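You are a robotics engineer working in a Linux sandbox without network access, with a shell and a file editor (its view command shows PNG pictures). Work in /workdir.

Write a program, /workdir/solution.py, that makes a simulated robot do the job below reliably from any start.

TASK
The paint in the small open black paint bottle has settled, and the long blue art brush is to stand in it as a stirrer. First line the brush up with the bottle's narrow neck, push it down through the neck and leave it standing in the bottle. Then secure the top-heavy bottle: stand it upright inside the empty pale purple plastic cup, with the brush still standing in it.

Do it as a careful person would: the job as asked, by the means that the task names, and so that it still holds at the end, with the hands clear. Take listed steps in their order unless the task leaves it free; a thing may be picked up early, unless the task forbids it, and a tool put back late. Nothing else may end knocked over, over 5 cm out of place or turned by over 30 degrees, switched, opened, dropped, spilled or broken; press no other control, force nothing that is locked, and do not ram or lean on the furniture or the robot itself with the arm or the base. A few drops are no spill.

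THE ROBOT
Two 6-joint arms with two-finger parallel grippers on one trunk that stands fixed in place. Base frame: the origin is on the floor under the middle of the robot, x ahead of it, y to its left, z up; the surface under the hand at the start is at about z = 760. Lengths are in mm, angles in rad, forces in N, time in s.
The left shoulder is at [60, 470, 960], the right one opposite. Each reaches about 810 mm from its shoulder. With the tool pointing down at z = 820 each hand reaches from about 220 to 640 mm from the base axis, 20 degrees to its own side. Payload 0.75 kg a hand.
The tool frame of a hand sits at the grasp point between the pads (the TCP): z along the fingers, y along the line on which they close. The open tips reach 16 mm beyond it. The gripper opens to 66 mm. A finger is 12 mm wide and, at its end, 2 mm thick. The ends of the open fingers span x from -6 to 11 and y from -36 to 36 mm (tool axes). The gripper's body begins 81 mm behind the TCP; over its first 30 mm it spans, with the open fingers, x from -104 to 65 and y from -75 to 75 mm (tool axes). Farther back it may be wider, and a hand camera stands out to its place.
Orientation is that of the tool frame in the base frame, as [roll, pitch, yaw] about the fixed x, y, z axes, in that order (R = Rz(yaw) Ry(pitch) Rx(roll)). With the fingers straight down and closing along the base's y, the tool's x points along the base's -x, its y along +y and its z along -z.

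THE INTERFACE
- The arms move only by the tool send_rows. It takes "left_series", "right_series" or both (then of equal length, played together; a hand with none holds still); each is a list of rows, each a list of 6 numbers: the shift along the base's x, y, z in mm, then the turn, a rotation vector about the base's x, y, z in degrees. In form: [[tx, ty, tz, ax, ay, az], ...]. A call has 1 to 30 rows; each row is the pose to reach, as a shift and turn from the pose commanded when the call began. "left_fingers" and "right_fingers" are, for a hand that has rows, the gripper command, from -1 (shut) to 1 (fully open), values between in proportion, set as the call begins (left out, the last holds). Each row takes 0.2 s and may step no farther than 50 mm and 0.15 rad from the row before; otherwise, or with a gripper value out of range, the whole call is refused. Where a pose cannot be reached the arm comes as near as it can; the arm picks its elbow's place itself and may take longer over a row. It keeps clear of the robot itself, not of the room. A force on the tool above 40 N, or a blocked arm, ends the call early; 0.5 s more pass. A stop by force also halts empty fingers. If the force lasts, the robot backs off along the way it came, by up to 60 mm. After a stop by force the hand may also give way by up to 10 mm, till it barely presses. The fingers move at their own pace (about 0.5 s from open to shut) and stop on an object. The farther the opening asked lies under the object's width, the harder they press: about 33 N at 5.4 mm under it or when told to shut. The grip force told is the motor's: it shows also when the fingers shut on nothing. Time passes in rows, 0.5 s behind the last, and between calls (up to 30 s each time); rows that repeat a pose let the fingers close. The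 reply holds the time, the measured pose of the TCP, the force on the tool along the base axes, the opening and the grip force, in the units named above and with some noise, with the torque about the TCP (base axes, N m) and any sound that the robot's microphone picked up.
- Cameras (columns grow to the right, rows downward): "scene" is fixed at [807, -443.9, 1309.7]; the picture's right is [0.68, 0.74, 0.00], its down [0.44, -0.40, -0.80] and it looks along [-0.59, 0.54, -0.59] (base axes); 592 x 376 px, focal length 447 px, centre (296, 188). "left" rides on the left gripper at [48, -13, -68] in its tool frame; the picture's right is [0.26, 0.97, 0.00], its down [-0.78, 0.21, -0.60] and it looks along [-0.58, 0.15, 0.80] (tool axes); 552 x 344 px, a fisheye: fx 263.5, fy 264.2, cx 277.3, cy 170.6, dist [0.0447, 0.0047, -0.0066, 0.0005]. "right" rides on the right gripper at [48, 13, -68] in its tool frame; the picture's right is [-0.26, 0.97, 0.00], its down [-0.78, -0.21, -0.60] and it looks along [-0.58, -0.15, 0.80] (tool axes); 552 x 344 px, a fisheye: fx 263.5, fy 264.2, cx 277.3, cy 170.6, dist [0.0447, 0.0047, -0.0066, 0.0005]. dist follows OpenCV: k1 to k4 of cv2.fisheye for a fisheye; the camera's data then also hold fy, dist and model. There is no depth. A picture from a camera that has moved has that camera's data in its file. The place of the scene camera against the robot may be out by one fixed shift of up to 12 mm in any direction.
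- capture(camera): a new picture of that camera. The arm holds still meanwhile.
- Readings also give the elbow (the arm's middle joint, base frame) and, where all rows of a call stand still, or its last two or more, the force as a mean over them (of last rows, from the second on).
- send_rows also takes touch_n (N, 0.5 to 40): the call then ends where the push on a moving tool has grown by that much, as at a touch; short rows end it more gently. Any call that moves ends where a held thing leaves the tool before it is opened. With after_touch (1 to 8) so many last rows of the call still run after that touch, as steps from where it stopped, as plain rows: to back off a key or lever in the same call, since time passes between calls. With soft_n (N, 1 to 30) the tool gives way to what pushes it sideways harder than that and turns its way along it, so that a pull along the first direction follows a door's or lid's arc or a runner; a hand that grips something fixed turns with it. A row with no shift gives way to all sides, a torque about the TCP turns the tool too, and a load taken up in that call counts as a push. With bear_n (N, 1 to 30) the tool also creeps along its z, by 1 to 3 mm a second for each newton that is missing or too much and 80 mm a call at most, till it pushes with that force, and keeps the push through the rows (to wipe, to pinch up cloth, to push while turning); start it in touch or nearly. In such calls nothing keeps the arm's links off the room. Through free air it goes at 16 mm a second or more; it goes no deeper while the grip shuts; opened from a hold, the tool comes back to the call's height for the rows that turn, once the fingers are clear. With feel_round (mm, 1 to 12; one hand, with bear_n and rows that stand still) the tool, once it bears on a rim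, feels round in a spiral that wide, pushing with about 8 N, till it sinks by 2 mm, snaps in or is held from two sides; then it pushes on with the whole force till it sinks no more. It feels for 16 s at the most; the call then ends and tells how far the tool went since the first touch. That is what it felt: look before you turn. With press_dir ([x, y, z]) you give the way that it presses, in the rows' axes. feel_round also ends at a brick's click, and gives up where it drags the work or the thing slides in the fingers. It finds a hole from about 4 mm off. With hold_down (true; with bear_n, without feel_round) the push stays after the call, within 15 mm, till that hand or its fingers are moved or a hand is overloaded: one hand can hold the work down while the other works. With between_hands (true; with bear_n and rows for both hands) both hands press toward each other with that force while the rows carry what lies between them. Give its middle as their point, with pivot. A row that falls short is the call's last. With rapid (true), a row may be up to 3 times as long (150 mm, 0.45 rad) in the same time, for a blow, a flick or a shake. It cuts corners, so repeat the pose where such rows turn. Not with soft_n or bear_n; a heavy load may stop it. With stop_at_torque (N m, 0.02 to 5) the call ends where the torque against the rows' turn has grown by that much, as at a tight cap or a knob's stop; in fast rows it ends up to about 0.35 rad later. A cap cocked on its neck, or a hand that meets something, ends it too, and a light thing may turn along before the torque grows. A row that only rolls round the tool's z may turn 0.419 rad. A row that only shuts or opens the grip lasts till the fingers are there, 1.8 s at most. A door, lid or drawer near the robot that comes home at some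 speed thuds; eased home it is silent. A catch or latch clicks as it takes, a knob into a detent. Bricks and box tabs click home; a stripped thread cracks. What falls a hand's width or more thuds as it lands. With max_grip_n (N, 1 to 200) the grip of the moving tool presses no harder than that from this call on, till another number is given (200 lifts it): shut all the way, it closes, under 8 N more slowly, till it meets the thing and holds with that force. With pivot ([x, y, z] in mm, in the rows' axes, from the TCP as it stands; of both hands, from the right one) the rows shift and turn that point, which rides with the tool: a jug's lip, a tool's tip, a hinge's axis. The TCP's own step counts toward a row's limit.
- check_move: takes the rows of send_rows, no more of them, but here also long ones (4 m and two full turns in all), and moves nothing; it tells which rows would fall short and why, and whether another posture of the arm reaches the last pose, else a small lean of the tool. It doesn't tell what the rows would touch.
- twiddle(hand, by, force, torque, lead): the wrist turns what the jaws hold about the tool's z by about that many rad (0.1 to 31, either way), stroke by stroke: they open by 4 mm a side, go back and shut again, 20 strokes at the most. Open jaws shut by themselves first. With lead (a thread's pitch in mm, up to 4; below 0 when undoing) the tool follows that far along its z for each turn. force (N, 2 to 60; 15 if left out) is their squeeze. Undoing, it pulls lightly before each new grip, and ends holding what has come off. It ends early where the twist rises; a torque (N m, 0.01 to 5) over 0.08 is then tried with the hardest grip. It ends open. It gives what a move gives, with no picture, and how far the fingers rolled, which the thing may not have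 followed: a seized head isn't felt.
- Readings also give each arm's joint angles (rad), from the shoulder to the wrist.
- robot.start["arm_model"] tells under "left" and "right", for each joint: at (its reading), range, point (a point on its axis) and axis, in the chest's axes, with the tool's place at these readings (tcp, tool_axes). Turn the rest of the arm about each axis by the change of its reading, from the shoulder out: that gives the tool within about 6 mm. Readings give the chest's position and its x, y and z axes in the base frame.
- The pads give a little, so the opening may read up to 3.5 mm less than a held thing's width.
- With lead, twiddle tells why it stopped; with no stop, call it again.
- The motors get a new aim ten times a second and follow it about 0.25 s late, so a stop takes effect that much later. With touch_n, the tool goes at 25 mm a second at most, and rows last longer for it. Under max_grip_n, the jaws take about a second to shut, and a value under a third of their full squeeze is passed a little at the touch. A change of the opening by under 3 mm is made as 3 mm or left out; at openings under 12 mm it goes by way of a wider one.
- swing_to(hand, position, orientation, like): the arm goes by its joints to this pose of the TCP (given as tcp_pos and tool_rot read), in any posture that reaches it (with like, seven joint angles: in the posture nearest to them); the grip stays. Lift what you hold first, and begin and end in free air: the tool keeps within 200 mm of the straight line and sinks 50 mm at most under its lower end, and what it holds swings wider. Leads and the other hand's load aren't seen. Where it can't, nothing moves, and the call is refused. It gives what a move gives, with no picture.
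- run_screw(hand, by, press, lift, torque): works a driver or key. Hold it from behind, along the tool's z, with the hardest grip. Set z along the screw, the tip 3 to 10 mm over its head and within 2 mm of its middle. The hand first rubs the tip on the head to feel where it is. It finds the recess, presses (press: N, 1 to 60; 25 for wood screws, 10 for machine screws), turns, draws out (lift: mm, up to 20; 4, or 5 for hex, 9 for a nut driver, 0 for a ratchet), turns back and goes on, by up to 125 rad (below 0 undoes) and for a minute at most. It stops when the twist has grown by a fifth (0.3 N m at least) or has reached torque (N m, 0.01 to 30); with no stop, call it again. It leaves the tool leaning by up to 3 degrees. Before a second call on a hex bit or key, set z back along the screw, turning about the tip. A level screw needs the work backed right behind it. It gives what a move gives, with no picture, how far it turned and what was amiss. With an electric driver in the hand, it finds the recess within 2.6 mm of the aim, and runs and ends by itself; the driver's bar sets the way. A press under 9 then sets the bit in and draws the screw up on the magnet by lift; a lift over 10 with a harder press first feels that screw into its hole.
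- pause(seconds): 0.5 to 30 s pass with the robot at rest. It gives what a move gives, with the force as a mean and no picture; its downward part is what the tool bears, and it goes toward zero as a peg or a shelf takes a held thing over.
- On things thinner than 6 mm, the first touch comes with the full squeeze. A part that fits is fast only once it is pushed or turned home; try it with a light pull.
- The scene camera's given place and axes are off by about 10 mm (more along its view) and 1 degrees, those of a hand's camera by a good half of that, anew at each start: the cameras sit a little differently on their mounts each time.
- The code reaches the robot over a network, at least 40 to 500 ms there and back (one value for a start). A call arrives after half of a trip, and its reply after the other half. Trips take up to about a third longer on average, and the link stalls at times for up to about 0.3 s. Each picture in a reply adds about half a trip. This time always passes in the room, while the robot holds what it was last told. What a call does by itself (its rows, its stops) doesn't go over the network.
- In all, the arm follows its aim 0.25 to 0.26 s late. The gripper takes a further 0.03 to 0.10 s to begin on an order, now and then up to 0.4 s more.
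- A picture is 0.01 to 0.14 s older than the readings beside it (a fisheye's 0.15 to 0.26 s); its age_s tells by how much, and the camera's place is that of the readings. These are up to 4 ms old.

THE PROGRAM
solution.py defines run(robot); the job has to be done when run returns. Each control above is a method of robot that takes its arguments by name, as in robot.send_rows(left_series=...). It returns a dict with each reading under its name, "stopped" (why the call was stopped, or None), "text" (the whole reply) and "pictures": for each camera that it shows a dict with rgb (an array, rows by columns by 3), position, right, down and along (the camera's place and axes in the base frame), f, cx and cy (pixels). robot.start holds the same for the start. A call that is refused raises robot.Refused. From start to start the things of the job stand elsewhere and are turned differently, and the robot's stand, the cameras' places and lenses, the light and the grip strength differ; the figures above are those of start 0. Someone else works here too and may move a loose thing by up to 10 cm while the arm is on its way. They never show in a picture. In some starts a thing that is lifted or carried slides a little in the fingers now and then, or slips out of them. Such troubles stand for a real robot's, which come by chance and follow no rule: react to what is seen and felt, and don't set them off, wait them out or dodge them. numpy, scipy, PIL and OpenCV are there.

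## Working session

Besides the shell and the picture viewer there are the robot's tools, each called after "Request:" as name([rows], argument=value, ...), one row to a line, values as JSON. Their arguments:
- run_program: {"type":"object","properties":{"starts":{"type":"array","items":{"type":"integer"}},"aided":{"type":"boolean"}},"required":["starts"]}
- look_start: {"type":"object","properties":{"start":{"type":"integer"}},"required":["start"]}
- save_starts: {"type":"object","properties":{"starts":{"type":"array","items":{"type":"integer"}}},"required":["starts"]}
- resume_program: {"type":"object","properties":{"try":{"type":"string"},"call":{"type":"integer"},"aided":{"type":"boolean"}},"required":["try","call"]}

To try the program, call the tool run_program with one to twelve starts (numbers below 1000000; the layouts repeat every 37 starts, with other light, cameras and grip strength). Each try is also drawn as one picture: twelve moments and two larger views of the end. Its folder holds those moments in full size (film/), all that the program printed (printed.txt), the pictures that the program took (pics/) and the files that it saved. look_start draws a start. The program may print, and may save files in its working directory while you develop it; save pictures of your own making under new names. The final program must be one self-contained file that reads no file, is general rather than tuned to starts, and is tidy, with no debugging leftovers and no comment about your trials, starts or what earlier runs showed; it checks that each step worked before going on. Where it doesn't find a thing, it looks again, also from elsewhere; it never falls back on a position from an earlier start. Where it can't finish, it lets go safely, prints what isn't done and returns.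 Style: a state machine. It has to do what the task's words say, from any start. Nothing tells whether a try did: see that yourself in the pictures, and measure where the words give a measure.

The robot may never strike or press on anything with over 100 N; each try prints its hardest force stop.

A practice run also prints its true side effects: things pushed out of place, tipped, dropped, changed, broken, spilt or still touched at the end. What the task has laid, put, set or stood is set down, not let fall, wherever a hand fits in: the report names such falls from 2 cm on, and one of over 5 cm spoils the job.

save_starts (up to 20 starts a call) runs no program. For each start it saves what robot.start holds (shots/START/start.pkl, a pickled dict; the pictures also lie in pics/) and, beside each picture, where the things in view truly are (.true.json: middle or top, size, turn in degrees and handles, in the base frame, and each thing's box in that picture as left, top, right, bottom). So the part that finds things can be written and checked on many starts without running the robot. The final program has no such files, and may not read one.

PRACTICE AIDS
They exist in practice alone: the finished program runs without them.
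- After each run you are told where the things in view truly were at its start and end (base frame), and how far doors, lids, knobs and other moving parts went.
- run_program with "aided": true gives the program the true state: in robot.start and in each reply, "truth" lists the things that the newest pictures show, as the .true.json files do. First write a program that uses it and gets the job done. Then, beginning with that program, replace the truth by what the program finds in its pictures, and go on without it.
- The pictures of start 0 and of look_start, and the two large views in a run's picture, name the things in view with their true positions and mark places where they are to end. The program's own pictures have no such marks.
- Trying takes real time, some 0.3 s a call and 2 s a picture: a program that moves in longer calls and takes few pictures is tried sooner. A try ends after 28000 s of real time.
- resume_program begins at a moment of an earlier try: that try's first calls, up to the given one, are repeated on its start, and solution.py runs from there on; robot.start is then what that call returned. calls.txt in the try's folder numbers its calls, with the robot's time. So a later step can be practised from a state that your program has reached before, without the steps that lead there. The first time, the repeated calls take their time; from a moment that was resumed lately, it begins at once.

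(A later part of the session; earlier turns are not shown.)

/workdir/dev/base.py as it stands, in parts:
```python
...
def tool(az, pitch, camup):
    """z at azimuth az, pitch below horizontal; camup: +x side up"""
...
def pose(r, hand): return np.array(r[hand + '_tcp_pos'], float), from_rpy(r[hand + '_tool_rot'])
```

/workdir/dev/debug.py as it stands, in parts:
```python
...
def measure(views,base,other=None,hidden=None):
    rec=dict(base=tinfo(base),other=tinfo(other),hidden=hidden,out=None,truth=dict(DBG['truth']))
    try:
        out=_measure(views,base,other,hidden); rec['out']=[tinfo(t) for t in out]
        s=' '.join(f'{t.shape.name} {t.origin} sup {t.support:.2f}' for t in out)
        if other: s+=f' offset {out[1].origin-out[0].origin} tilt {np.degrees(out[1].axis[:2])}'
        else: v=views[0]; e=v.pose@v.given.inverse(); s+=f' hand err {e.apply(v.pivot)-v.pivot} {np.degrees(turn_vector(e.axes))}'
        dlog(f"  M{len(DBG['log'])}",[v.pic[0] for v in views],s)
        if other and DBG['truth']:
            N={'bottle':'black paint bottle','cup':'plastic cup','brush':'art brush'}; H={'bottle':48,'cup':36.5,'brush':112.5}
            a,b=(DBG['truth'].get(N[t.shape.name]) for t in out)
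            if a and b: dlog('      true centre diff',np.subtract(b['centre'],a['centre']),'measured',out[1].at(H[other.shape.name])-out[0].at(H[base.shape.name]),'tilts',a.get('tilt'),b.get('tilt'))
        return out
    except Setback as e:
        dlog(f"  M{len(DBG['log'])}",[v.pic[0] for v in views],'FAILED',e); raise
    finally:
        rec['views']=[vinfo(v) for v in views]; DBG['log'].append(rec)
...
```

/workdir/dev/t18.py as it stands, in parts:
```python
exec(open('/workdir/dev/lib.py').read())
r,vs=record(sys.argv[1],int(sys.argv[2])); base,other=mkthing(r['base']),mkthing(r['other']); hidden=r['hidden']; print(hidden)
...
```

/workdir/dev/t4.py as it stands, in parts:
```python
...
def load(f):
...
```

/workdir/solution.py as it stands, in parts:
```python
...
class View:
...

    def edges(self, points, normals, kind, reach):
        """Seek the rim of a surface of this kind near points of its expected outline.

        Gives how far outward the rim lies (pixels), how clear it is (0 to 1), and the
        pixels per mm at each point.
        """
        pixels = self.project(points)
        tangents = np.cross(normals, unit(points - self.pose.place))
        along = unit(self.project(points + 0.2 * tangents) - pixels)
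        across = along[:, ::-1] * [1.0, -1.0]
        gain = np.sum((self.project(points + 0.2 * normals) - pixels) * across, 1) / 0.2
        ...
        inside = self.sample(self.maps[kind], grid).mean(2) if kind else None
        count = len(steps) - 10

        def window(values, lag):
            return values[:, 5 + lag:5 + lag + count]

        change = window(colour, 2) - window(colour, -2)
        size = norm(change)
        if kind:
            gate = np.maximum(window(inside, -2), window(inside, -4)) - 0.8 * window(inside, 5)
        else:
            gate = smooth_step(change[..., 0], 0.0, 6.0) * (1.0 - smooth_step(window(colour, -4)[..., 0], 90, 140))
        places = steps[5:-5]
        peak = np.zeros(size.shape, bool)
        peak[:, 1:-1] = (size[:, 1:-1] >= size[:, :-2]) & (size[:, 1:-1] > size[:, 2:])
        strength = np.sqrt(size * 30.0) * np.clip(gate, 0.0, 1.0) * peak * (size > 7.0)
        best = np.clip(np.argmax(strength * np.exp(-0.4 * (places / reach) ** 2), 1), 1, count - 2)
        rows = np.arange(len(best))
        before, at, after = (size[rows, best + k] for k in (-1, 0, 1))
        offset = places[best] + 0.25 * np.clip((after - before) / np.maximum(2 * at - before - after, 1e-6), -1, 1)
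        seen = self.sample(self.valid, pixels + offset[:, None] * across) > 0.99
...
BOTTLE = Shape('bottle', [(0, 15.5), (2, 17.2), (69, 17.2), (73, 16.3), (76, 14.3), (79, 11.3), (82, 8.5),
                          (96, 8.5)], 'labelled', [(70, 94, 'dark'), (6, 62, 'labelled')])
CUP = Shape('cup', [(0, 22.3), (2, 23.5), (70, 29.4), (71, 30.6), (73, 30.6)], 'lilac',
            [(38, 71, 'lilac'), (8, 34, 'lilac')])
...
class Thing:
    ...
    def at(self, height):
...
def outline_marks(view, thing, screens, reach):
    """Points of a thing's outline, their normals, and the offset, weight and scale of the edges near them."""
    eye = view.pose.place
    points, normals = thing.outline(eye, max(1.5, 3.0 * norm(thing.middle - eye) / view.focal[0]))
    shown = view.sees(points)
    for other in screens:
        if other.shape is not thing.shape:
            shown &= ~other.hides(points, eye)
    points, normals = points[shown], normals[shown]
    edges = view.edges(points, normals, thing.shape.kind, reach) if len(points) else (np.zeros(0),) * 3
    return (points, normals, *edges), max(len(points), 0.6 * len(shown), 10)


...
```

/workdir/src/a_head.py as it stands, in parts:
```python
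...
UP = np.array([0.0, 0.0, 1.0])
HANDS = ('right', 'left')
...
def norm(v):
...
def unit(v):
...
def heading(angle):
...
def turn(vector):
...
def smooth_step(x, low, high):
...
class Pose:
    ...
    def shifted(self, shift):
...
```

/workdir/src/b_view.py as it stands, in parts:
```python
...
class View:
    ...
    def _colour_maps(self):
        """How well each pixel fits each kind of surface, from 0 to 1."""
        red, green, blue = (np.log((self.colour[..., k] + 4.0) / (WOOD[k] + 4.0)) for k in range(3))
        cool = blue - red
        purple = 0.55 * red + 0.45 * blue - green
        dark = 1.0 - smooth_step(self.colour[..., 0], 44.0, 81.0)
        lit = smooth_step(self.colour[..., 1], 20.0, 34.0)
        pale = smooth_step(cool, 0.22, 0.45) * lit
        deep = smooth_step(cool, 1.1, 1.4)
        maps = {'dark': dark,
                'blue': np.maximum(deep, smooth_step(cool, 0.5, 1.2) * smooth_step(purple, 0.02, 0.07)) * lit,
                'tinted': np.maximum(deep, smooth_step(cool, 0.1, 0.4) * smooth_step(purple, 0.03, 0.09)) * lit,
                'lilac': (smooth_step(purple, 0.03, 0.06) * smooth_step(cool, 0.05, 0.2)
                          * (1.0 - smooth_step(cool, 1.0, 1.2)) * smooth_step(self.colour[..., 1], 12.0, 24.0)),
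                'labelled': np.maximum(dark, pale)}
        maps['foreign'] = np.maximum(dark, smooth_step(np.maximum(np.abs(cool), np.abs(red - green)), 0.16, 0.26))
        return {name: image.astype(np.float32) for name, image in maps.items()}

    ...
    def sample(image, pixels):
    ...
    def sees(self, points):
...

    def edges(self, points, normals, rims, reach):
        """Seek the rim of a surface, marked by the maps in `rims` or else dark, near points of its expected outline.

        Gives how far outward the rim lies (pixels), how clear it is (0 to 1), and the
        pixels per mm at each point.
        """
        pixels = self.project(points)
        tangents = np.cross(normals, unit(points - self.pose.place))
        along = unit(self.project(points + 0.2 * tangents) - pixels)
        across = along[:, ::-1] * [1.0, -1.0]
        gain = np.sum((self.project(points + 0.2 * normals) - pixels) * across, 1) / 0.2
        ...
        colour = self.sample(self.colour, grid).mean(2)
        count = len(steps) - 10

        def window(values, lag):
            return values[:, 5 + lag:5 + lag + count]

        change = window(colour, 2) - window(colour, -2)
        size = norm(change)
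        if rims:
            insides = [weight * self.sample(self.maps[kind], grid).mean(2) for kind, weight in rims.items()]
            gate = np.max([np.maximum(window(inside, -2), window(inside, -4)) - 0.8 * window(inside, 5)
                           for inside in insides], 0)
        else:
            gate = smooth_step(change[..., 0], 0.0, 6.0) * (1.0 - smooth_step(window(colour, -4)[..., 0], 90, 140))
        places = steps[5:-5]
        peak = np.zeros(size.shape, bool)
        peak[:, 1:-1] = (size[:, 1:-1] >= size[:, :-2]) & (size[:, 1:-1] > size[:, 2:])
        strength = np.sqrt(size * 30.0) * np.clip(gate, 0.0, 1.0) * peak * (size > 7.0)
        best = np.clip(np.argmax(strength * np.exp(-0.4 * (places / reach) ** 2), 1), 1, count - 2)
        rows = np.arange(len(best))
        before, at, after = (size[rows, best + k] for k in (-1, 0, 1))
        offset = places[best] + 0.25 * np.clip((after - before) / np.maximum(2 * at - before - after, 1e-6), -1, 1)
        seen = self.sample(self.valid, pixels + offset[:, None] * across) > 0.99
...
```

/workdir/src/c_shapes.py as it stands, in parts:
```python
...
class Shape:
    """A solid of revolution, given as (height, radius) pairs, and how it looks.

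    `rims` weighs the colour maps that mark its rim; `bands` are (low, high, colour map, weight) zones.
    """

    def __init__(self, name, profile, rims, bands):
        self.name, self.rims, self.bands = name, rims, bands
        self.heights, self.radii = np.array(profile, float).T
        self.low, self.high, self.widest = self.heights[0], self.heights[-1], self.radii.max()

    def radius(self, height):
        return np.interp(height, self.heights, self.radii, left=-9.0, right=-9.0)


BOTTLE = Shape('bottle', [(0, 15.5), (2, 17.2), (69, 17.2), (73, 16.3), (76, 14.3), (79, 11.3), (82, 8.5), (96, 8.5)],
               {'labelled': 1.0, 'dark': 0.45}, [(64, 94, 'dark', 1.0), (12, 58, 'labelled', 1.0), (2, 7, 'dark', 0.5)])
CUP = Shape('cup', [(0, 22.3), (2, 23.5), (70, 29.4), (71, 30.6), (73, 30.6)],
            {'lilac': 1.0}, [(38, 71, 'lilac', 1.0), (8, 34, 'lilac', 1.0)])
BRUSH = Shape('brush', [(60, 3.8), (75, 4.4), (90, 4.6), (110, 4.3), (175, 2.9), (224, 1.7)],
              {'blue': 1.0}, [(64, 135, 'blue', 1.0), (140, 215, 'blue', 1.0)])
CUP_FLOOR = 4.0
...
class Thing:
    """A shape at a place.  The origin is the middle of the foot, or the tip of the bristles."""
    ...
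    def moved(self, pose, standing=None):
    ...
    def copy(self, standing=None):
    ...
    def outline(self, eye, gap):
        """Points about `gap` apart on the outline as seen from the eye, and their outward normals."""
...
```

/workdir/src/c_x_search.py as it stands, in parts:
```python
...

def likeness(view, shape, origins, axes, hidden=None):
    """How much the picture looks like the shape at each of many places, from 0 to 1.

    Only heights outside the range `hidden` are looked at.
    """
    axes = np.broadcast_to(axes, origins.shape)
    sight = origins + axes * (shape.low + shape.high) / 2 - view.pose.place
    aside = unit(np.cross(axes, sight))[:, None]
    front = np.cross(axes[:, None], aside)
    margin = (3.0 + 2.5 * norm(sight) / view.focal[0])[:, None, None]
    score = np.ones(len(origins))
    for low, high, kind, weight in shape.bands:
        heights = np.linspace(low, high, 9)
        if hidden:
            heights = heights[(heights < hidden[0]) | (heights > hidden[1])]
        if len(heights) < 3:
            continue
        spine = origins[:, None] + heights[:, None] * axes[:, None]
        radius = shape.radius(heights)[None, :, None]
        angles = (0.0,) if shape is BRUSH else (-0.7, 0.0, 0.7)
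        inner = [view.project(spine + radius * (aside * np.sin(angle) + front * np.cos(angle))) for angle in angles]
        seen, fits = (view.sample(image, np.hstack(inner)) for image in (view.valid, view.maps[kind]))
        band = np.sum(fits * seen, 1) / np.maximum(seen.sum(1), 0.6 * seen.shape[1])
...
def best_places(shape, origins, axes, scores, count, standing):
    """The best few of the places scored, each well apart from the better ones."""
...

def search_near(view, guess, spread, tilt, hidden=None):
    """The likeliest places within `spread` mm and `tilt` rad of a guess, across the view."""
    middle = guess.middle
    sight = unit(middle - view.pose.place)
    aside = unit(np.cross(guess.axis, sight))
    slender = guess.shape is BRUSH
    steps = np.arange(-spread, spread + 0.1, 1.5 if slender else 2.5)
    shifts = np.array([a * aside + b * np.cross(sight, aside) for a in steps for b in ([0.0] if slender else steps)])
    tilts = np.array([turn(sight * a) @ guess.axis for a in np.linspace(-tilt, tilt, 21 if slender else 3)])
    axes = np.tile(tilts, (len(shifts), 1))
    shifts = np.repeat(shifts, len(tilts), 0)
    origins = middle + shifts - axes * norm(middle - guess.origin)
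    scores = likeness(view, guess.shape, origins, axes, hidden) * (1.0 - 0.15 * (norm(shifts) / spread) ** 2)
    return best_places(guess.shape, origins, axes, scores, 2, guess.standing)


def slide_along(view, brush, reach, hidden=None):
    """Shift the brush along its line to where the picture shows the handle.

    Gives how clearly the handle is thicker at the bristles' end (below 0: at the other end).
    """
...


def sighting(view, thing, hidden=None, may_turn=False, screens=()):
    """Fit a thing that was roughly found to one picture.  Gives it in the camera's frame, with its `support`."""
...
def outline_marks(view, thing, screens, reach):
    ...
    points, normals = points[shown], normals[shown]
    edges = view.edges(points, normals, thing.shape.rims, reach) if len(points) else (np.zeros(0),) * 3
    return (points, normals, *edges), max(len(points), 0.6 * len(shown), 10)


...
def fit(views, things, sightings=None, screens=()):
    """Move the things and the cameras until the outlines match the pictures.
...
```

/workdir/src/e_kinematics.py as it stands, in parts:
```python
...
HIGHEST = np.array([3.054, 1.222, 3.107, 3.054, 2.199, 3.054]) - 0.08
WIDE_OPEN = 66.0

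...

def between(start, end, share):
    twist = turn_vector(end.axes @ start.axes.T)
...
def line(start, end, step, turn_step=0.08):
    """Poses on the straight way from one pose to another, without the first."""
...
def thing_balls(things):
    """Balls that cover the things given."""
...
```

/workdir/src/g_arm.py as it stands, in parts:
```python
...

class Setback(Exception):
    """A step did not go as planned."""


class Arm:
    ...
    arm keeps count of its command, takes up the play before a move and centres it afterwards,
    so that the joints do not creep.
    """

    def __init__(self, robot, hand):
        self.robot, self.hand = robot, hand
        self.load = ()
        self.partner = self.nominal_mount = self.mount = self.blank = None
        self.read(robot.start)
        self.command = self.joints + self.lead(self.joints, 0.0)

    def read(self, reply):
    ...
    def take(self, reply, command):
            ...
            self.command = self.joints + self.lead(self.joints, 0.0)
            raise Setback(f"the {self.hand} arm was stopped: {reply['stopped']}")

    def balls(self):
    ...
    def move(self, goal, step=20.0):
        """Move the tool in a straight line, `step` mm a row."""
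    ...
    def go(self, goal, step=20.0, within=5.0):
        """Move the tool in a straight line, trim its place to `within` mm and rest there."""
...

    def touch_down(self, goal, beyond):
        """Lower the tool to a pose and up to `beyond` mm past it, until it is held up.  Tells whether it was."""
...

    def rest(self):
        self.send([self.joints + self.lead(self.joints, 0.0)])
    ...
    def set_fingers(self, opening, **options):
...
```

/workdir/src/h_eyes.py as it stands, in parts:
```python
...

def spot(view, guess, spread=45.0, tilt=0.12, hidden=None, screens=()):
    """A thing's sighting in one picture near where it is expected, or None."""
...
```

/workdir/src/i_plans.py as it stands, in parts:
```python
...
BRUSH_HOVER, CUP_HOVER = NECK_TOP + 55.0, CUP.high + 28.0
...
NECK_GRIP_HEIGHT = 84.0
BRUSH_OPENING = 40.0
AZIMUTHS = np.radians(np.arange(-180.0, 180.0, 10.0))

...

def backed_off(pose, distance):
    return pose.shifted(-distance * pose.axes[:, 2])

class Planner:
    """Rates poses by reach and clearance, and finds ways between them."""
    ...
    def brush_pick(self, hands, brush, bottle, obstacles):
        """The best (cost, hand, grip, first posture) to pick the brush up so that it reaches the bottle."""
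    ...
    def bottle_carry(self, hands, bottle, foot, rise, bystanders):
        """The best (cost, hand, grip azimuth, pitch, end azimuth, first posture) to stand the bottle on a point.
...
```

View /workdir/dev/g.png

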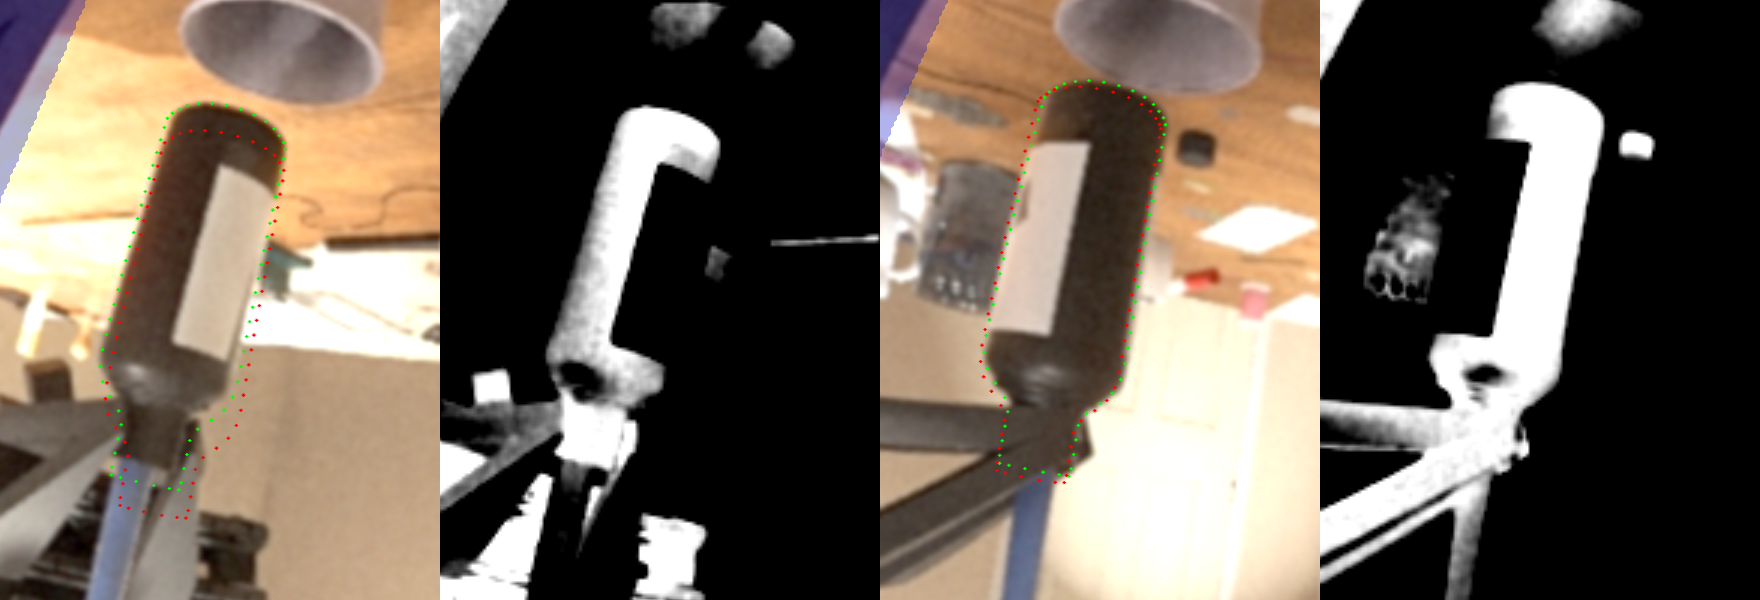

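```bash
cd /workdir && python - <<'E'
p='src/c_shapes.py'; s=open(p).read()
s=s.replace("""    `rims` weighs the colour maps that mark its rim; `bands` are (low, high, colour map, weight) zones.""","""    `kind` names the colour map of its rim; `bands` are (low, high, colour map, weight) zones.""")
s=s.replace("rims","kind").replace("{'labelled': 1.0, 'dark': 0.45}","'labelled'").replace("{'lilac': 1.0}","'lilac'").replace("{'blue': 1.0}","'blue'")
s=s.replace("[(64, 94, 'dark', 1.0), (12, 58, 'labelled', 1.0), (2, 7, 'dark', 0.5)]","[(64, 94, 'black', 1.0), (14, 58, 'labelled', 1.0), (2, 10, 'black', 0.5)]")
open(p,'w').write(s)
p='src/b_view.py'; s=open(p).read()
s=s.replace('''    def edges(self, points, normals, rims, reach):
        """Seek the rim of a surface, marked by the maps in `rims` or else dark, near points of its expected outline.
''','''    def edges(self, points, normals, kind, reach):
        """Seek the rim of a surface of this kind (if None, of a finger) near points of its expected outline.
''')
old=s[s.index("        if rims:"):s.index("        else:\n            gate = smooth")]
s=s.replace(old,'''        if kind:
            inside = self.sample(self.maps[kind], grid).mean(2)
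            common = 0.55 if kind == 'labelled' else 0.8
            gate = np.maximum(window(inside, -2), window(inside, -4)) - common * window(inside, 5)
''')
s=s.replace("""        maps = {'dark': dark,
""","""        maps = {'dark': dark,
                'black': np.maximum(dark, pale * (1.0 - smooth_step(self.colour[..., 0], 75.0, 115.0))),
""")
open(p,'w').write(s)
p='src/c_x_search.py'; s=open(p).read()
s=s.replace("thing.shape.rims","thing.shape.kind")
old=s[s.index("def search_near"):s.index("def slide_along")]
new='''def search_near(view, guess, spread, tilt, hidden=None):
    """The likeliest places within `spread` mm and `tilt` rad of a guess."""
    middle = guess.middle
    sight = unit(middle - view.pose.place)
    aside = unit(np.cross(guess.axis, sight))
    slender = guess.shape is BRUSH
    steps = np.arange(-spread, spread + 0.1, 1.5 if slender else 3.0)
    depths = [0.0] if slender else norm(middle - view.pose.place) * np.array([-0.1, 0.0, 0.1])
    shifts = np.array(list(itertools.product(steps, [0.0] if slender else steps, depths)))
    shifts = shifts @ [aside, np.cross(sight, aside), sight]
    tilts = np.linspace(-tilt, tilt, 2 * round(tilt / (0.02 if slender else 0.11)) + 1)
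    axes = np.tile([turn(sight * angle) @ guess.axis for angle in tilts], (len(shifts), 1))
    shifts = np.repeat(shifts, len(tilts), 0)
    origins = middle + shifts - axes * norm(middle - guess.origin)
    scores = likeness(view, guess.shape, origins, axes, hidden) * (1.0 - 0.1 * (norm(shifts) / spread) ** 2)
    return best_places(guess.shape, origins, axes, scores, 2, guess.standing)


'''
s=s.replace(old,new)
open(p,'w').write(s)
E
time python dev/t18.py 016_start25 10; python dev/t8.py 2>&1 | cut -c1-200 | head -5
```

```text
(76.0, 96.0)
base 0.8474564568907472
[-6.55 -3.6   5.5 ]
 rough [297.85 -25.89 863.  ] [-0.01  0.01  1.  ] [0.72] -> [307.68 -31.31 862.45] [0.68] 0.3683286447326394
 rough [277.76   7.29 883.94] [-0.2  -0.14  0.97] [0.48] -> [282.2  -2.1 889.8] [0.46] 0.1721229994937123
base 0.9765495257416343
[-1.43 -7.98 13.27]
 rough [298.69 -17.77 871.89] [-0.01  0.01  1.  ] [0.78] -> [300.45 -16.29 868.8 ] [0.74] 0.6074292637596385
 rough [311.57  -6.9  830.62] [ 0.01 -0.11  0.99] [0.62] -> [310.73 -12.25 836.98] [0.61] 0.3046137291801868
59.16585111618042
bottle scene true n 37 err med/max 18.0 42.0 score pct [0.64 0.75 0.83 0.91]  low: [(16, 's', 0.57), (35, 's', 0.57), (3, 's', 0.6), (23, 's', 0.61), (15, 's', 0.66), (28, 's', 0.66)]
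    false [(15, 's', 0.53, 420), (8, 's', 0.51, 309), (15, 's', 0.51, 385), (24, 's', 0.5, 235), (30, 's', 0.49, 228), (27, 's', 0.48, 291)]
bottle hand true n 36 err med/max 12.0 31.0 score pct [0.44 0.53 0.65 0.83]  low: [(10, 'l', 0.27), (8, 'r', 0.38), (9, 'l', 0.4), (8, 'l', 0.43), (25, 'r', 0.44), (29, 'r', 0.45)]
    false [(27, 'l', 0.43, 247), (2, 'l', 0.37, 219), (0, 'l', 0.37, 157), (30, 'l', 0.36, 211), (30, 'l', 0.35, 411), (29, 'r', 0.35, 144)]
real	0m1.747s
user	0m1.748s
sys	0m0.229s
```

```bash
cd /workdir && sed -i "s/'black': np.maximum(dark, pale \* (1.0/'black': np.maximum(dark, 0.6 * pale * (1.0/" src/b_view.py && cat > dev/rem.py <<'E'
exec(open('/workdir/dev/lib.py').read())
N={'bottle':'black paint bottle','cup':'plastic cup','brush':'art brush'}; H={'bottle':48,'cup':36.5,'brush':112.5}
ims=[]
for m in sys.argv[2:]:
    r,vs=record(sys.argv[1],int(m)); base,other=mkthing(r['base']),mkthing(r['other'])
    try: out=measure(vs,base,other,r['hidden'])
    except Setback as e: print(m,e); out=[t for t in (base,other) if t]
    print(m,[(t.origin.round(1).tolist(),round(float(t.support),2)) for t in out])
    if other and r['truth']:
        a,b=(r['truth'].get(N[t.shape.name]) for t in out); print('  true',np.subtract(b['centre'],a['centre']),'meas',out[1].at(H[other.shape.name])-out[0].at(H[base.shape.name]),np.degrees(out[1].axis[:2]))
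    for v in vs: ims.append(overlay(v,[t if t.standing else t.moved(v.drift) for t in out],2)[:, 200:-200])
if len(ims)>2: ims=[cv2.resize(i,None,fx=.65,fy=.65,interpolation=cv2.INTER_AREA) for i in ims]
tile(ims,min(len(ims),4))
E
python dev/rem.py 016_start25 10
```

```text
10 [([296.7, -5.0, 760.0], 0.86), ([294.8, -15.7, 856.6], 0.71)]
  true [ -4. -10. 109.] meas [ -3.76  -9.87 108.08] [-2.21  0.97]
```

View /workdir/dev/g.png

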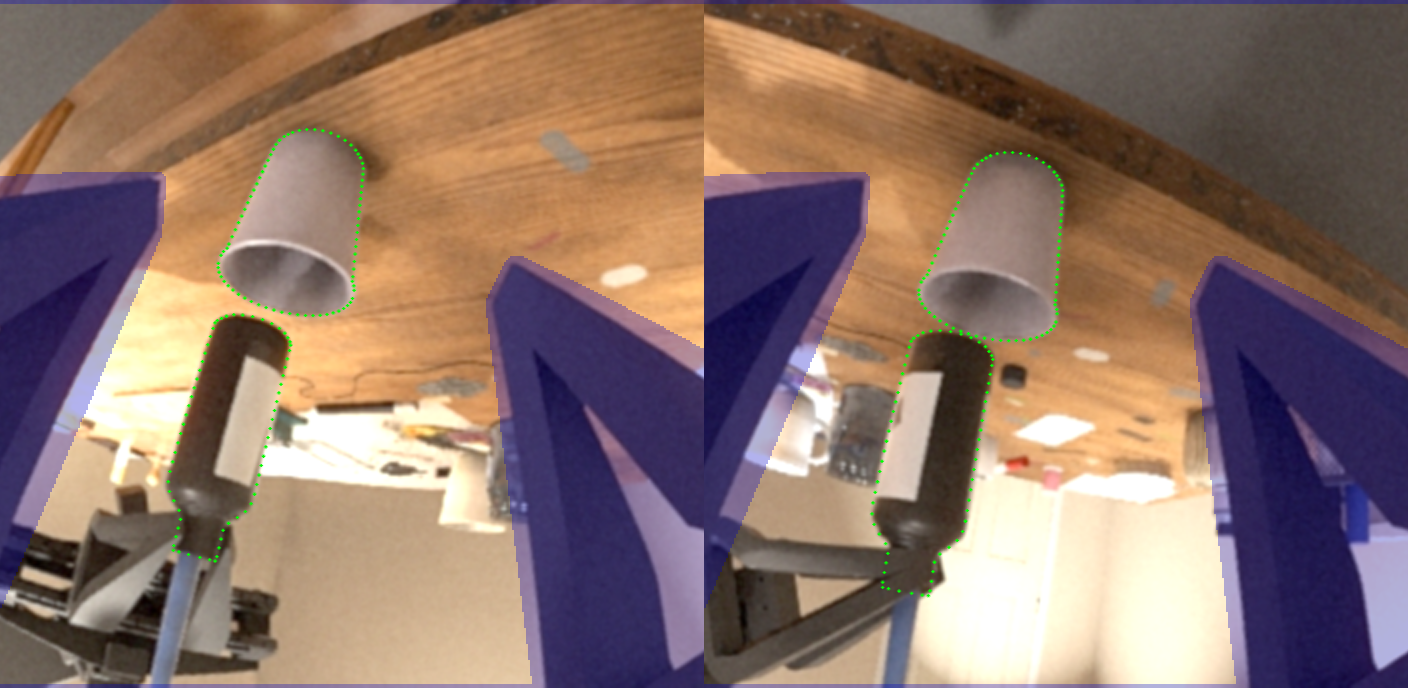

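```bash
cd /workdir && ./mk d; echo /workdir/runs/016_start25/state_111.pkl > dev/resume.txt; sed -n '109,113p' runs/016_start25/calls.txt
```

```text
1595 solution.py
109 148.0 s send_rows
110 152.0 s send_rows
111 153.1 s send_rows
112 155.8 s swing_to
113 157.1 s swing_to
```

Request:
resume_program(try="016_start25", call=111, aided=true)

```text
start 25: the program ran to its end; ended at 182 s after 22 calls; force stops 0; side effects: paint black is still touched; picture: runs/017_start25/film.png
truly, at the start (base frame, mm): art brush middle [457.0, -134.0, 765.0], turned -91.0 degrees; paint black top [453.0, 60.0, 764.0], turned 43.0 degrees; black paint bottle middle [453.0, 60.0, 808.0], turned 43.0 degrees; lilac cup top [298.0, 3.0, 764.0], turned 108.0 degrees; marker pen cap middle [342.0, 288.0, 877.0], turned 90.0 degrees; plastic cup middle [298.0, 3.0, 797.0], turned 108.0 degrees; marker pen cap middle [327.0, 302.0, 877.0], turned 90.0 degrees; marker pen middle [342.0, 288.0, 827.0], turned 90.0 degrees; marker pen middle [327.0, 302.0, 827.0], turned 90.0 degrees; pen pot middle [350.0, 310.0, 809.0], turned 90.0 degrees; black lacing cord middle [560.0, -155.0, 761.0]; lid middle [520.0, 90.0, 768.0], turned 90.0 degrees; punch lever middle [593.0, -320.0, 826.0], turned to -0.0 degrees (shut 0.0, open 24.0); ball of twine middle [480.0, 300.0, 795.0], turned 90.0 degrees; mask cut-out middle [595.0, -55.0, 761.0], turned -180.0 degrees; awl middle [618.0, -192.0, 767.0], turned -93.0 degrees
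truly, at the end (base frame, mm): art brush middle [293.0, 1.0, 917.0], turned 55.0 degrees; paint black top [296.0, 3.0, 805.0], turned 74.0 degrees; black paint bottle middle [295.0, 3.0, 849.0], turned 74.0 degrees; lilac cup top [298.0, 3.0, 764.0], turned 108.0 degrees; plastic cup middle [298.0, 3.0, 797.0], turned 108.0 degrees; lid middle [520.0, 90.0, 768.0], turned 90.0 degrees; marker pen cap middle [342.0, 288.0, 877.0], turned 90.0 degrees; marker pen middle [342.0, 288.0, 827.0], turned 90.0 degrees; marker pen cap middle [327.0, 302.0, 877.0], turned 90.0 degrees; marker pen middle [327.0, 302.0, 827.0], turned 90.0 degrees; pen pot middle [350.0, 310.0, 809.0], turned 90.0 degrees; mask cut-out middle [595.0, -55.0, 761.0], turned -180.0 degrees; black lacing cord middle [560.0, -155.0, 761.0]; ball of twine middle [480.0, 300.0, 795.0], turned 90.0 degrees; awl middle [618.0, -192.0, 767.0], turned -93.0 degrees; rinse jar middle [720.0, -16.0, 813.0], turned 90.0 degrees
truly, parts that move: punch lever turns from 0 (shut) to 24 (open) degrees: -0 at the start, -0 to -0 on the way, -0 at the end
lower_bottle: the pictures do not agree on the bottle
not done
```

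```bash
cd /workdir && cat runs/017*/debug.txt | cut -c1-220
```

```text
== lower_bottle call 111 t 153.0
  [111] viewpoints True 
  [112] swing l [147 -14 200 -74  66  50] at [ 186.9   51.3 1047. ] err [0.2 0.8 1.3] 
  [113] swing l [127   0 220 -42  49  72] at [214.8 103.1 912.7] err [ 0.  -1.4  2.1] 
  [116] swing l [138 -30 185 -73  69  98] at [ 223.5   72.4 1180.6] err [-0.8  2.6  4.9] 
  [117] swing l [155  61 126 -52 139 185] at [168.7 -21.9 910.6] err [-0.5 -1.1  0. ] 
  M0 [115, 119] cup [296.6  -4.2 760. ] sup 0.89 bottle [294.2 -15.7 856.5] sup 0.71 offset [ -2.4 -11.5  96.5] tilt [-1.1  1.7]
      true centre diff [ -4. -10. 109.] measured [ -3.3 -10.1 108. ] tilts 0 2
  [120] move r to [317.2  -3.6 947.4] err [-0.3 -0.8 -0.2] 
  [123] swing l [171  -7 167 -67  85 126] at [  86.6   -2.8 1138.9] err [-0.1  2.1  4.8] 
  [124] swing l [127   0 220 -42  49  72] at [214.5 102.9 912.7] err [-0.3 -1.6  2.1] 
  M1 [122, 126] cup [296.7  -4.8 760. ] sup 0.85 bottle [297.2  -6.2 846.4] sup 0.62 offset [ 0.6 -1.4 86.4] tilt [-0.4  0.6]
      true centre diff [-2. -1. 99.] measured [ 0.2 -0.8 97.9] tilts 0 1
  [127] move r to [316.6  -4.2 899.8] err [-0.5 -0.1 -0.6] 
  [130] swing l [132  -7 181 -40 103 127] at [ 224.    91.4 1041.6] err [-0.8  0.6  4.1] 
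  [131] swing l [155  61 126 -52 139 185] at [168.5 -22.  909.9] err [-0.7 -1.2 -0.7] 
  M2 [129, 133] FAILED the pictures do not agree on the bottle
!! Setback the pictures do not agree on the bottle
== recover call 133 t 181.6
```

```bash
cd /workdir && python - <<'E'
p='src/c_x_search.py'; s=open(p).read()
s=s.replace('''def likeness(view, shape, origins, axes, hidden=None):
    """How much the picture looks like the shape at each of many places, from 0 to 1.

    Only heights outside the range `hidden` are looked at.
    """''','''WHOLE = (-np.inf, np.inf)


def likeness(view, shape, origins, axes, extent=WHOLE):
    """How much the picture looks like the shape at each of many places, from 0 to 1.

    Only heights of the shape within `extent` are looked at.
    """''')
s=s.replace('''        heights = np.linspace(low, high, 9)
        if hidden:
            heights = heights[(heights < hidden[0]) | (heights > hidden[1])]
        if len(heights) < 3:
            continue
''','''        heights = np.linspace(max(low, extent[0]), min(high, extent[1]), 9)
        if heights[-1] - heights[0] < 0.25 * (high - low):
            continue
''')
s=s.replace('''    if hidden:
        trust[(heights > hidden[0]) & (heights < hidden[1])] = 0.0
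''','''    trust[(heights < extent[0]) | (heights > extent[1])] = 0.0
''')
s=s.replace("hidden=None","extent=WHOLE").replace("hidden)","extent)")
open(p,'w').write(s)
p='src/h_eyes.py'; s=open(p).read()
old=s[s.index("def spot("):]
new='''def spot(view, guess, spread, tilt, extent=WHOLE, screens=()):
    """A thing's sighting in one picture near where it is expected, or None."""
    heights = np.arange(max(extent[0], -60.0), min(extent[1], 300.0), 2.0)
    heights = heights[view.sees(guess.at(heights))]
    if np.sum(guess.shape.radius(heights) > 0.0) < 10:
        return None
    extent = heights[0], heights[-1]
    finds = [sighting(view, rough, extent, screens=screens) for rough in search_near(view, guess, spread, tilt, extent)]
    best = max(finds, key=lambda seen: seen.support, default=None)
    return best if best and best.support > 0.2 else None


def measure(views, base, other=None, extent=WHOLE):
    """Fit a thing that stands on the table, and another that is in it or over it, to close pictures.

    The other is sought by its heights within `extent`.  The pictures' cameras are moved into
    one frame with both things.  Gives the things found.
    """
    things, sightings = [base.copy(True)] + ([other.copy(False)] if other else []), {}
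    for number, view in enumerate(views):
        for index, thing in enumerate(things):
            if index:
                screen = sightings[number, 0].moved(view.pose)
                seen = spot(view, thing.moved(view.drift.shifted(screen.middle - base.middle)), 45.0, 0.3, extent, [screen])
            else:
                seen = spot(view, thing, 45.0, 0.12)
            if seen is None:
                raise Setback(f'the {thing.shape.name} is not where it was expected')
            sightings[number, index] = seen
    fit(views, things, sightings)
    for thing in things:
        if thing.support < 0.33:
            raise Setback(f'the pictures do not agree on the {thing.shape.name}')
    return things


'''
s=s.replace(old,new); open(p,'w').write(s)

p='src/g_arm.py'; s=open(p).read()
s=s.replace('''        self.load = ()
        self.partner = self.nominal_mount = self.mount = self.blank = None
        self.read(robot.start)
''','''        self.load = ()
        self.partner = self.nominal_mount = self.mount = self.blank = None
        self.read(robot.start)
        self.haven = self.tool
''')
s=s.replace('''    so that the joints do not creep.
''','''    so that the joints do not creep.  `load` lists what it carries (tool frame), first the thing
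    in its fingers; `haven` is the pose at which it last left free air.
''')
s=s.replace('''            raise Setback(f"the {self.hand} arm was stopped: {reply['stopped']}")
''','''        for arm in (self, self.partner):
            if arm.load and arm.opening < GRIP_WIDTHS[arm.load[0].shape][0]:
                lost, arm.load = arm.load[0], ()
                raise Setback(f'the {lost.shape.name} has slipped out of the fingers')
        if reply['stopped']:
            raise Setback(f"the {self.hand} arm was stopped: {reply['stopped']}")
''')
s=s.replace('''

class Setback(''','''GRIP_WIDTHS = {BRUSH: (1.2, 11.0), BOTTLE: (12.5, 19.5)}


class Setback(''',1)
old=s[s.index("    def touch_down("):s.index("    def rest(")]
new='''    def touch_down(self, goal):
        """Lower the tool to a pose and a little past it, until it is held up.

        Gives the height over that pose at which it was held up, or None if it met nothing.
        """
        start = self.tool.place[2] - goal.place[2]
        coarse = np.linspace(start, 4.0, 2 + int(max(start - 4.0, 0.0) / 12.0))[1:]
        for height in (*coarse, *np.arange(0.5, -18.0, -3.5)):
            self.move(goal.shifted(height * UP), 6.0)
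            stands_at = self.tool.place[2] - goal.place[2]
            if stands_at - height > 5.0:
                break
        else:
            stands_at = None
        self.rest()
        return stands_at

'''
s=s.replace(old,new)
s=s.rstrip('\n')+'''

    def grip(self, things):
        """Shut the fingers on the first of the things (tool frame), and check that it is in them."""
        self.set_fingers(0.0)
        least, most = GRIP_WIDTHS[things[0].shape]
        if not least < self.opening < most:
            raise Setback(f'the fingers did not close on the {things[0].shape.name}')
        self.load = things

    def let_go(self, opening):
        self.load = ()
        self.set_fingers(opening)
        self.go(backed_off(self.tool, 70.0), 12.0, 10.0)
        self.haven = self.tool

    def withdraw(self):
        """Go back into free air: straight up with a load, else backward with the fingers open."""
        back = self.haven.place - self.tool.place
        if self.load:
            shift = max(back[2], 0.0) * UP
        else:
            self.set_fingers(max(self.opening, BRUSH_OPENING))
            shift = min(back @ self.tool.axes[:, 2], 0.0) * self.tool.axes[:, 2]
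        goal, self.haven = self.tool.shifted(shift), self.tool
        if norm(shift) > 5.0:
            self.go(goal, 10.0, 10.0)
            self.haven = self.tool


'''
open(p,'w').write(s)
p='src/i_plans.py'; s=open(p).read()
s=s.replace("BRUSH_OPENING = 40.0\n","")
old=s[s.index("def backed_off"):s.index("class Planner")]
s=s.replace(old,"")
open(p,'w').write(s)
p='src/e_kinematics.py'; s=open(p).read()
s=s.replace("WIDE_OPEN = 66.0","WIDE_OPEN, BRUSH_OPENING = 66.0, 40.0").replace("def between(",old+"def between(")
open(p,'w').write(s)
E
cat > dev/t19.py <<'E'
exec(open('/workdir/dev/lib.py').read())
def things(s):
    T=truth(s); b=T['art brush']; ax=-heading(np.radians(b['yaw']))
    return Thing(BOTTLE,[*T['black paint bottle']['centre'][:2],760],UP),Thing(CUP,[*T['plastic cup']['centre'][:2],760],UP),Thing(BRUSH,np.array([*b['centre'][:2],764.7])-112.5*ax,ax)
if __name__=='__main__':
  P=Planner()
  for s in range(37):
    bo,cu,br=things(s); t0=time.time()
    a=P.brush_pick(HANDS,br,bo,thing_balls([bo,cu])); a0=P.brush_pick(HANDS,br,None,thing_balls([bo,cu]))
    c=P.bottle_carry(HANDS,bo,cu.at(4.),CUP_HOVER,[cu])
    print(s,bo.origin[:2].round(),cu.origin[:2].round(),br.middle[:2].round(),round(a[0],0),a[1],np.round(a[2] or 0,2),'| alone',round(a0[0],0),'| carry',round(c[0],0),c[1],round(time.time()-t0,1))
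E
python dev/t19.py
```

```text
0 [450. 191.] [413.  37.] [ 438. -106.] 131.0 right [155.   0.   1.] | alone 10.0 | carry 6.0 left 0.3
1 [428. 118.] [373. -53.] [ 468. -205.] 6.0 right [155.   0.   1.] | alone 3.0 | carry 9.0 left 0.4
2 [500. 195.] [397.  -4.] [ 486. -164.] inf None 0 | alone 10.0 | carry 8.0 left 0.2
3 [382. 142.] [298.  23.] [ 397. -208.] 12.0 right [155.   0.   1.] | alone 3.0 | carry 11.0 left 0.3
4 [500. 181.] [388. 142.] [462. -83.] inf None 0 | alone 27.0 | carry 11.0 left 0.2
5 [451.  55.] [387. -43.] [ 503. -129.] 69.0 right [140.   0.   1.] | alone 11.0 | carry 6.0 left 0.3
6 [477.  57.] [305.  86.] [444. -94.] 16.0 right [155.    -0.26   1.  ] | alone 10.0 | carry 14.0 left 0.3
7 [436.  97.] [309. -53.] [ 451. -223.] 7.0 right [140.   0.   1.] | alone 3.0 | carry 12.0 left 0.5
8 [424. 116.] [351. -69.] [ 488. -160.] 20.0 right [155.   0.   1.] | alone 10.0 | carry 10.0 left 0.5
9 [480. 199.] [327. 101.] [373. -92.] inf None 0 | alone 3.0 | carry 12.0 left 0.3
10 [441.  55.] [416. -98.] [ 450. -182.] 55.0 right [155.   0.   1.] | alone 52.0 | carry 9.0 left 0.4
11 [509.  65.] [ 437. -107.] [ 334. -129.] 52.0 right [140.   0.   1.] | alone 37.0 | carry 21.0 left 0.3
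12 [442.  89.] [325.  24.] [389.  -9.] inf None 0 | alone inf | carry 11.0 left 0.2
13 [418. -10.] [392.  89.] [ 407. -218.] 7.0 right [155.   0.   1.] | alone 6.0 | carry 8.0 right 0.3
14 [374. 120.] [374.  18.] [473.  18.] 137.0 left [140.     0.21  -1.  ] | alone 132.0 | carry 9.0 left 0.2
15 [500. -34.] [370.  63.] [ 378. -219.] 27.0 right [155.   0.  -1.] | alone 22.0 | carry 9.0 right 0.3
16 [385.  94.] [349.  16.] [ 448. -182.] 32.0 right [155.     0.21   1.  ] | alone 3.0 | carry 11.0 left 0.2
17 [494. 123.] [381. 176.] [359. -58.] 52.0 right [155.   0.   1.] | alone 9.0 | carry 22.0 left 0.3
18 [461.  91.] [322.  76.] [391. -52.] 14.0 right [155.   0.   1.] | alone 4.0 | carry 12.0 left 0.4
19 [416. 136.] [328.  38.] [463. -33.] 85.0 left [155.     0.42  -1.  ] | alone 54.0 | carry 11.0 left 0.3
20 [477.  85.] [433. -28.] [ 368. -166.] 10.0 right [155.   0.   1.] | alone 3.0 | carry 7.0 left 0.3
21 [486. -72.] [300.  73.] [423.  32.] 35.0 left [155.     0.21   1.  ] | alone 22.0 | carry 14.0 right 0.4
22 [496.  63.] [339. -11.] [ 449. -111.] 17.0 right [140.   0.   1.] | alone 10.0 | carry 11.0 left 0.3
23 [506.  50.] [330.  -4.] [ 386. -197.] 6.0 right [140.   0.   1.] | alone 3.0 | carry 12.0 left 0.5
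24 [438. 165.] [ 346. -123.] [ 460. -168.] 65.0 right [140.   0.   1.] | alone 10.0 | carry 12.0 left 0.4
25 [453.  60.] [298.   3.] [ 458. -105.] 18.0 right [155.    -0.26   1.  ] | alone 10.0 | carry 13.0 left 0.3
26 [465. 144.] [353.  97.] [ 478. -206.] 45.0 right [155.   0.   1.] | alone 3.0 | carry 10.0 left 0.2
27 [431. 156.] [ 375. -147.] [396. -32.] 85.0 right [140.   0.   1.] | alone 45.0 | carry 23.0 left 0.4
28 [473.  36.] [385.  71.] [373. -99.] 4.0 right [140.   0.   1.] | alone 3.0 | carry 34.0 right 0.3
29 [477.  41.] [395. 141.] [357. -87.] 4.0 right [140.   0.   1.] | alone 3.0 | carry 25.0 right 0.4
30 [448.  68.] [402. -13.] [ 435. -196.] 15.0 right [155.     0.21   1.  ] | alone 3.0 | carry 11.0 left 0.2
31 [416. -20.] [ 353. -153.] [ 493. -106.] 59.0 right [140.   0.   1.] | alone 17.0 | carry 19.0 left 0.3
32 [496.  56.] [398.  73.] [467. -63.] 69.0 right [155.    -0.26   1.  ] | alone 53.0 | carry 46.0 left 0.3
33 [475. 121.] [457.  43.] [ 485. -264.] 35.0 right [155.     0.21   1.  ] | alone 3.0 | carry 12.0 left 0.2
34 [494.  36.] [378. 129.] [325. -89.] 5.0 right [140.   0.   1.] | alone 3.0 | carry 12.0 right 0.3
35 [426.  94.] [298.  20.] [ 466. -136.] 13.0 right [140.   0.   1.] | alone 10.0 | carry 12.0 left 0.3
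36 [490.  80.] [383. 142.] [498. -82.] 53.0 right [140.    -0.26   1.  ] | alone 20.0 | carry 27.0 left 0.2
```

```bash
cd /workdir && cat > dev/t20.py <<'E'
exec(open('/workdir/dev/t19.py').read().split("if __name__")[0])
ims=[]
for s in map(int,sys.argv[1:]):
    bo,cu,br=things(s); im=np.full((330,420,3),255,np.uint8)
    f=lambda p:(int(210-p[1]*0.8),int(330-(p[0]-230)*0.8))
    cv2.circle(im,f(bo.origin),14,(0,0,0),-1); cv2.circle(im,f(cu.origin),25,(200,100,200),-1)
    cv2.line(im,f(br.at(0)),f(br.at(60)),(0,120,200),3); cv2.line(im,f(br.at(60)),f(br.at(225)),(200,50,0),4); cv2.circle(im,f(br.at(145)),5,(0,0,255),-1)
    for x in (300,400,500): cv2.line(im,f([x,250]),f([x,-250]),(200,200,200),1)
    cv2.line(im,f([230,0]),f([650,0]),(200,200,200),1)
    cv2.putText(im,str(s),(10,30),0,1,(0,0,0),2); cv2.rectangle(im,(0,0),(419,329),(0,0,0),1); ims.append(im)
tile(ims,4)
E
python dev/t20.py 12 14 19 27 32 10 11 21
```

```text
(no output)
```

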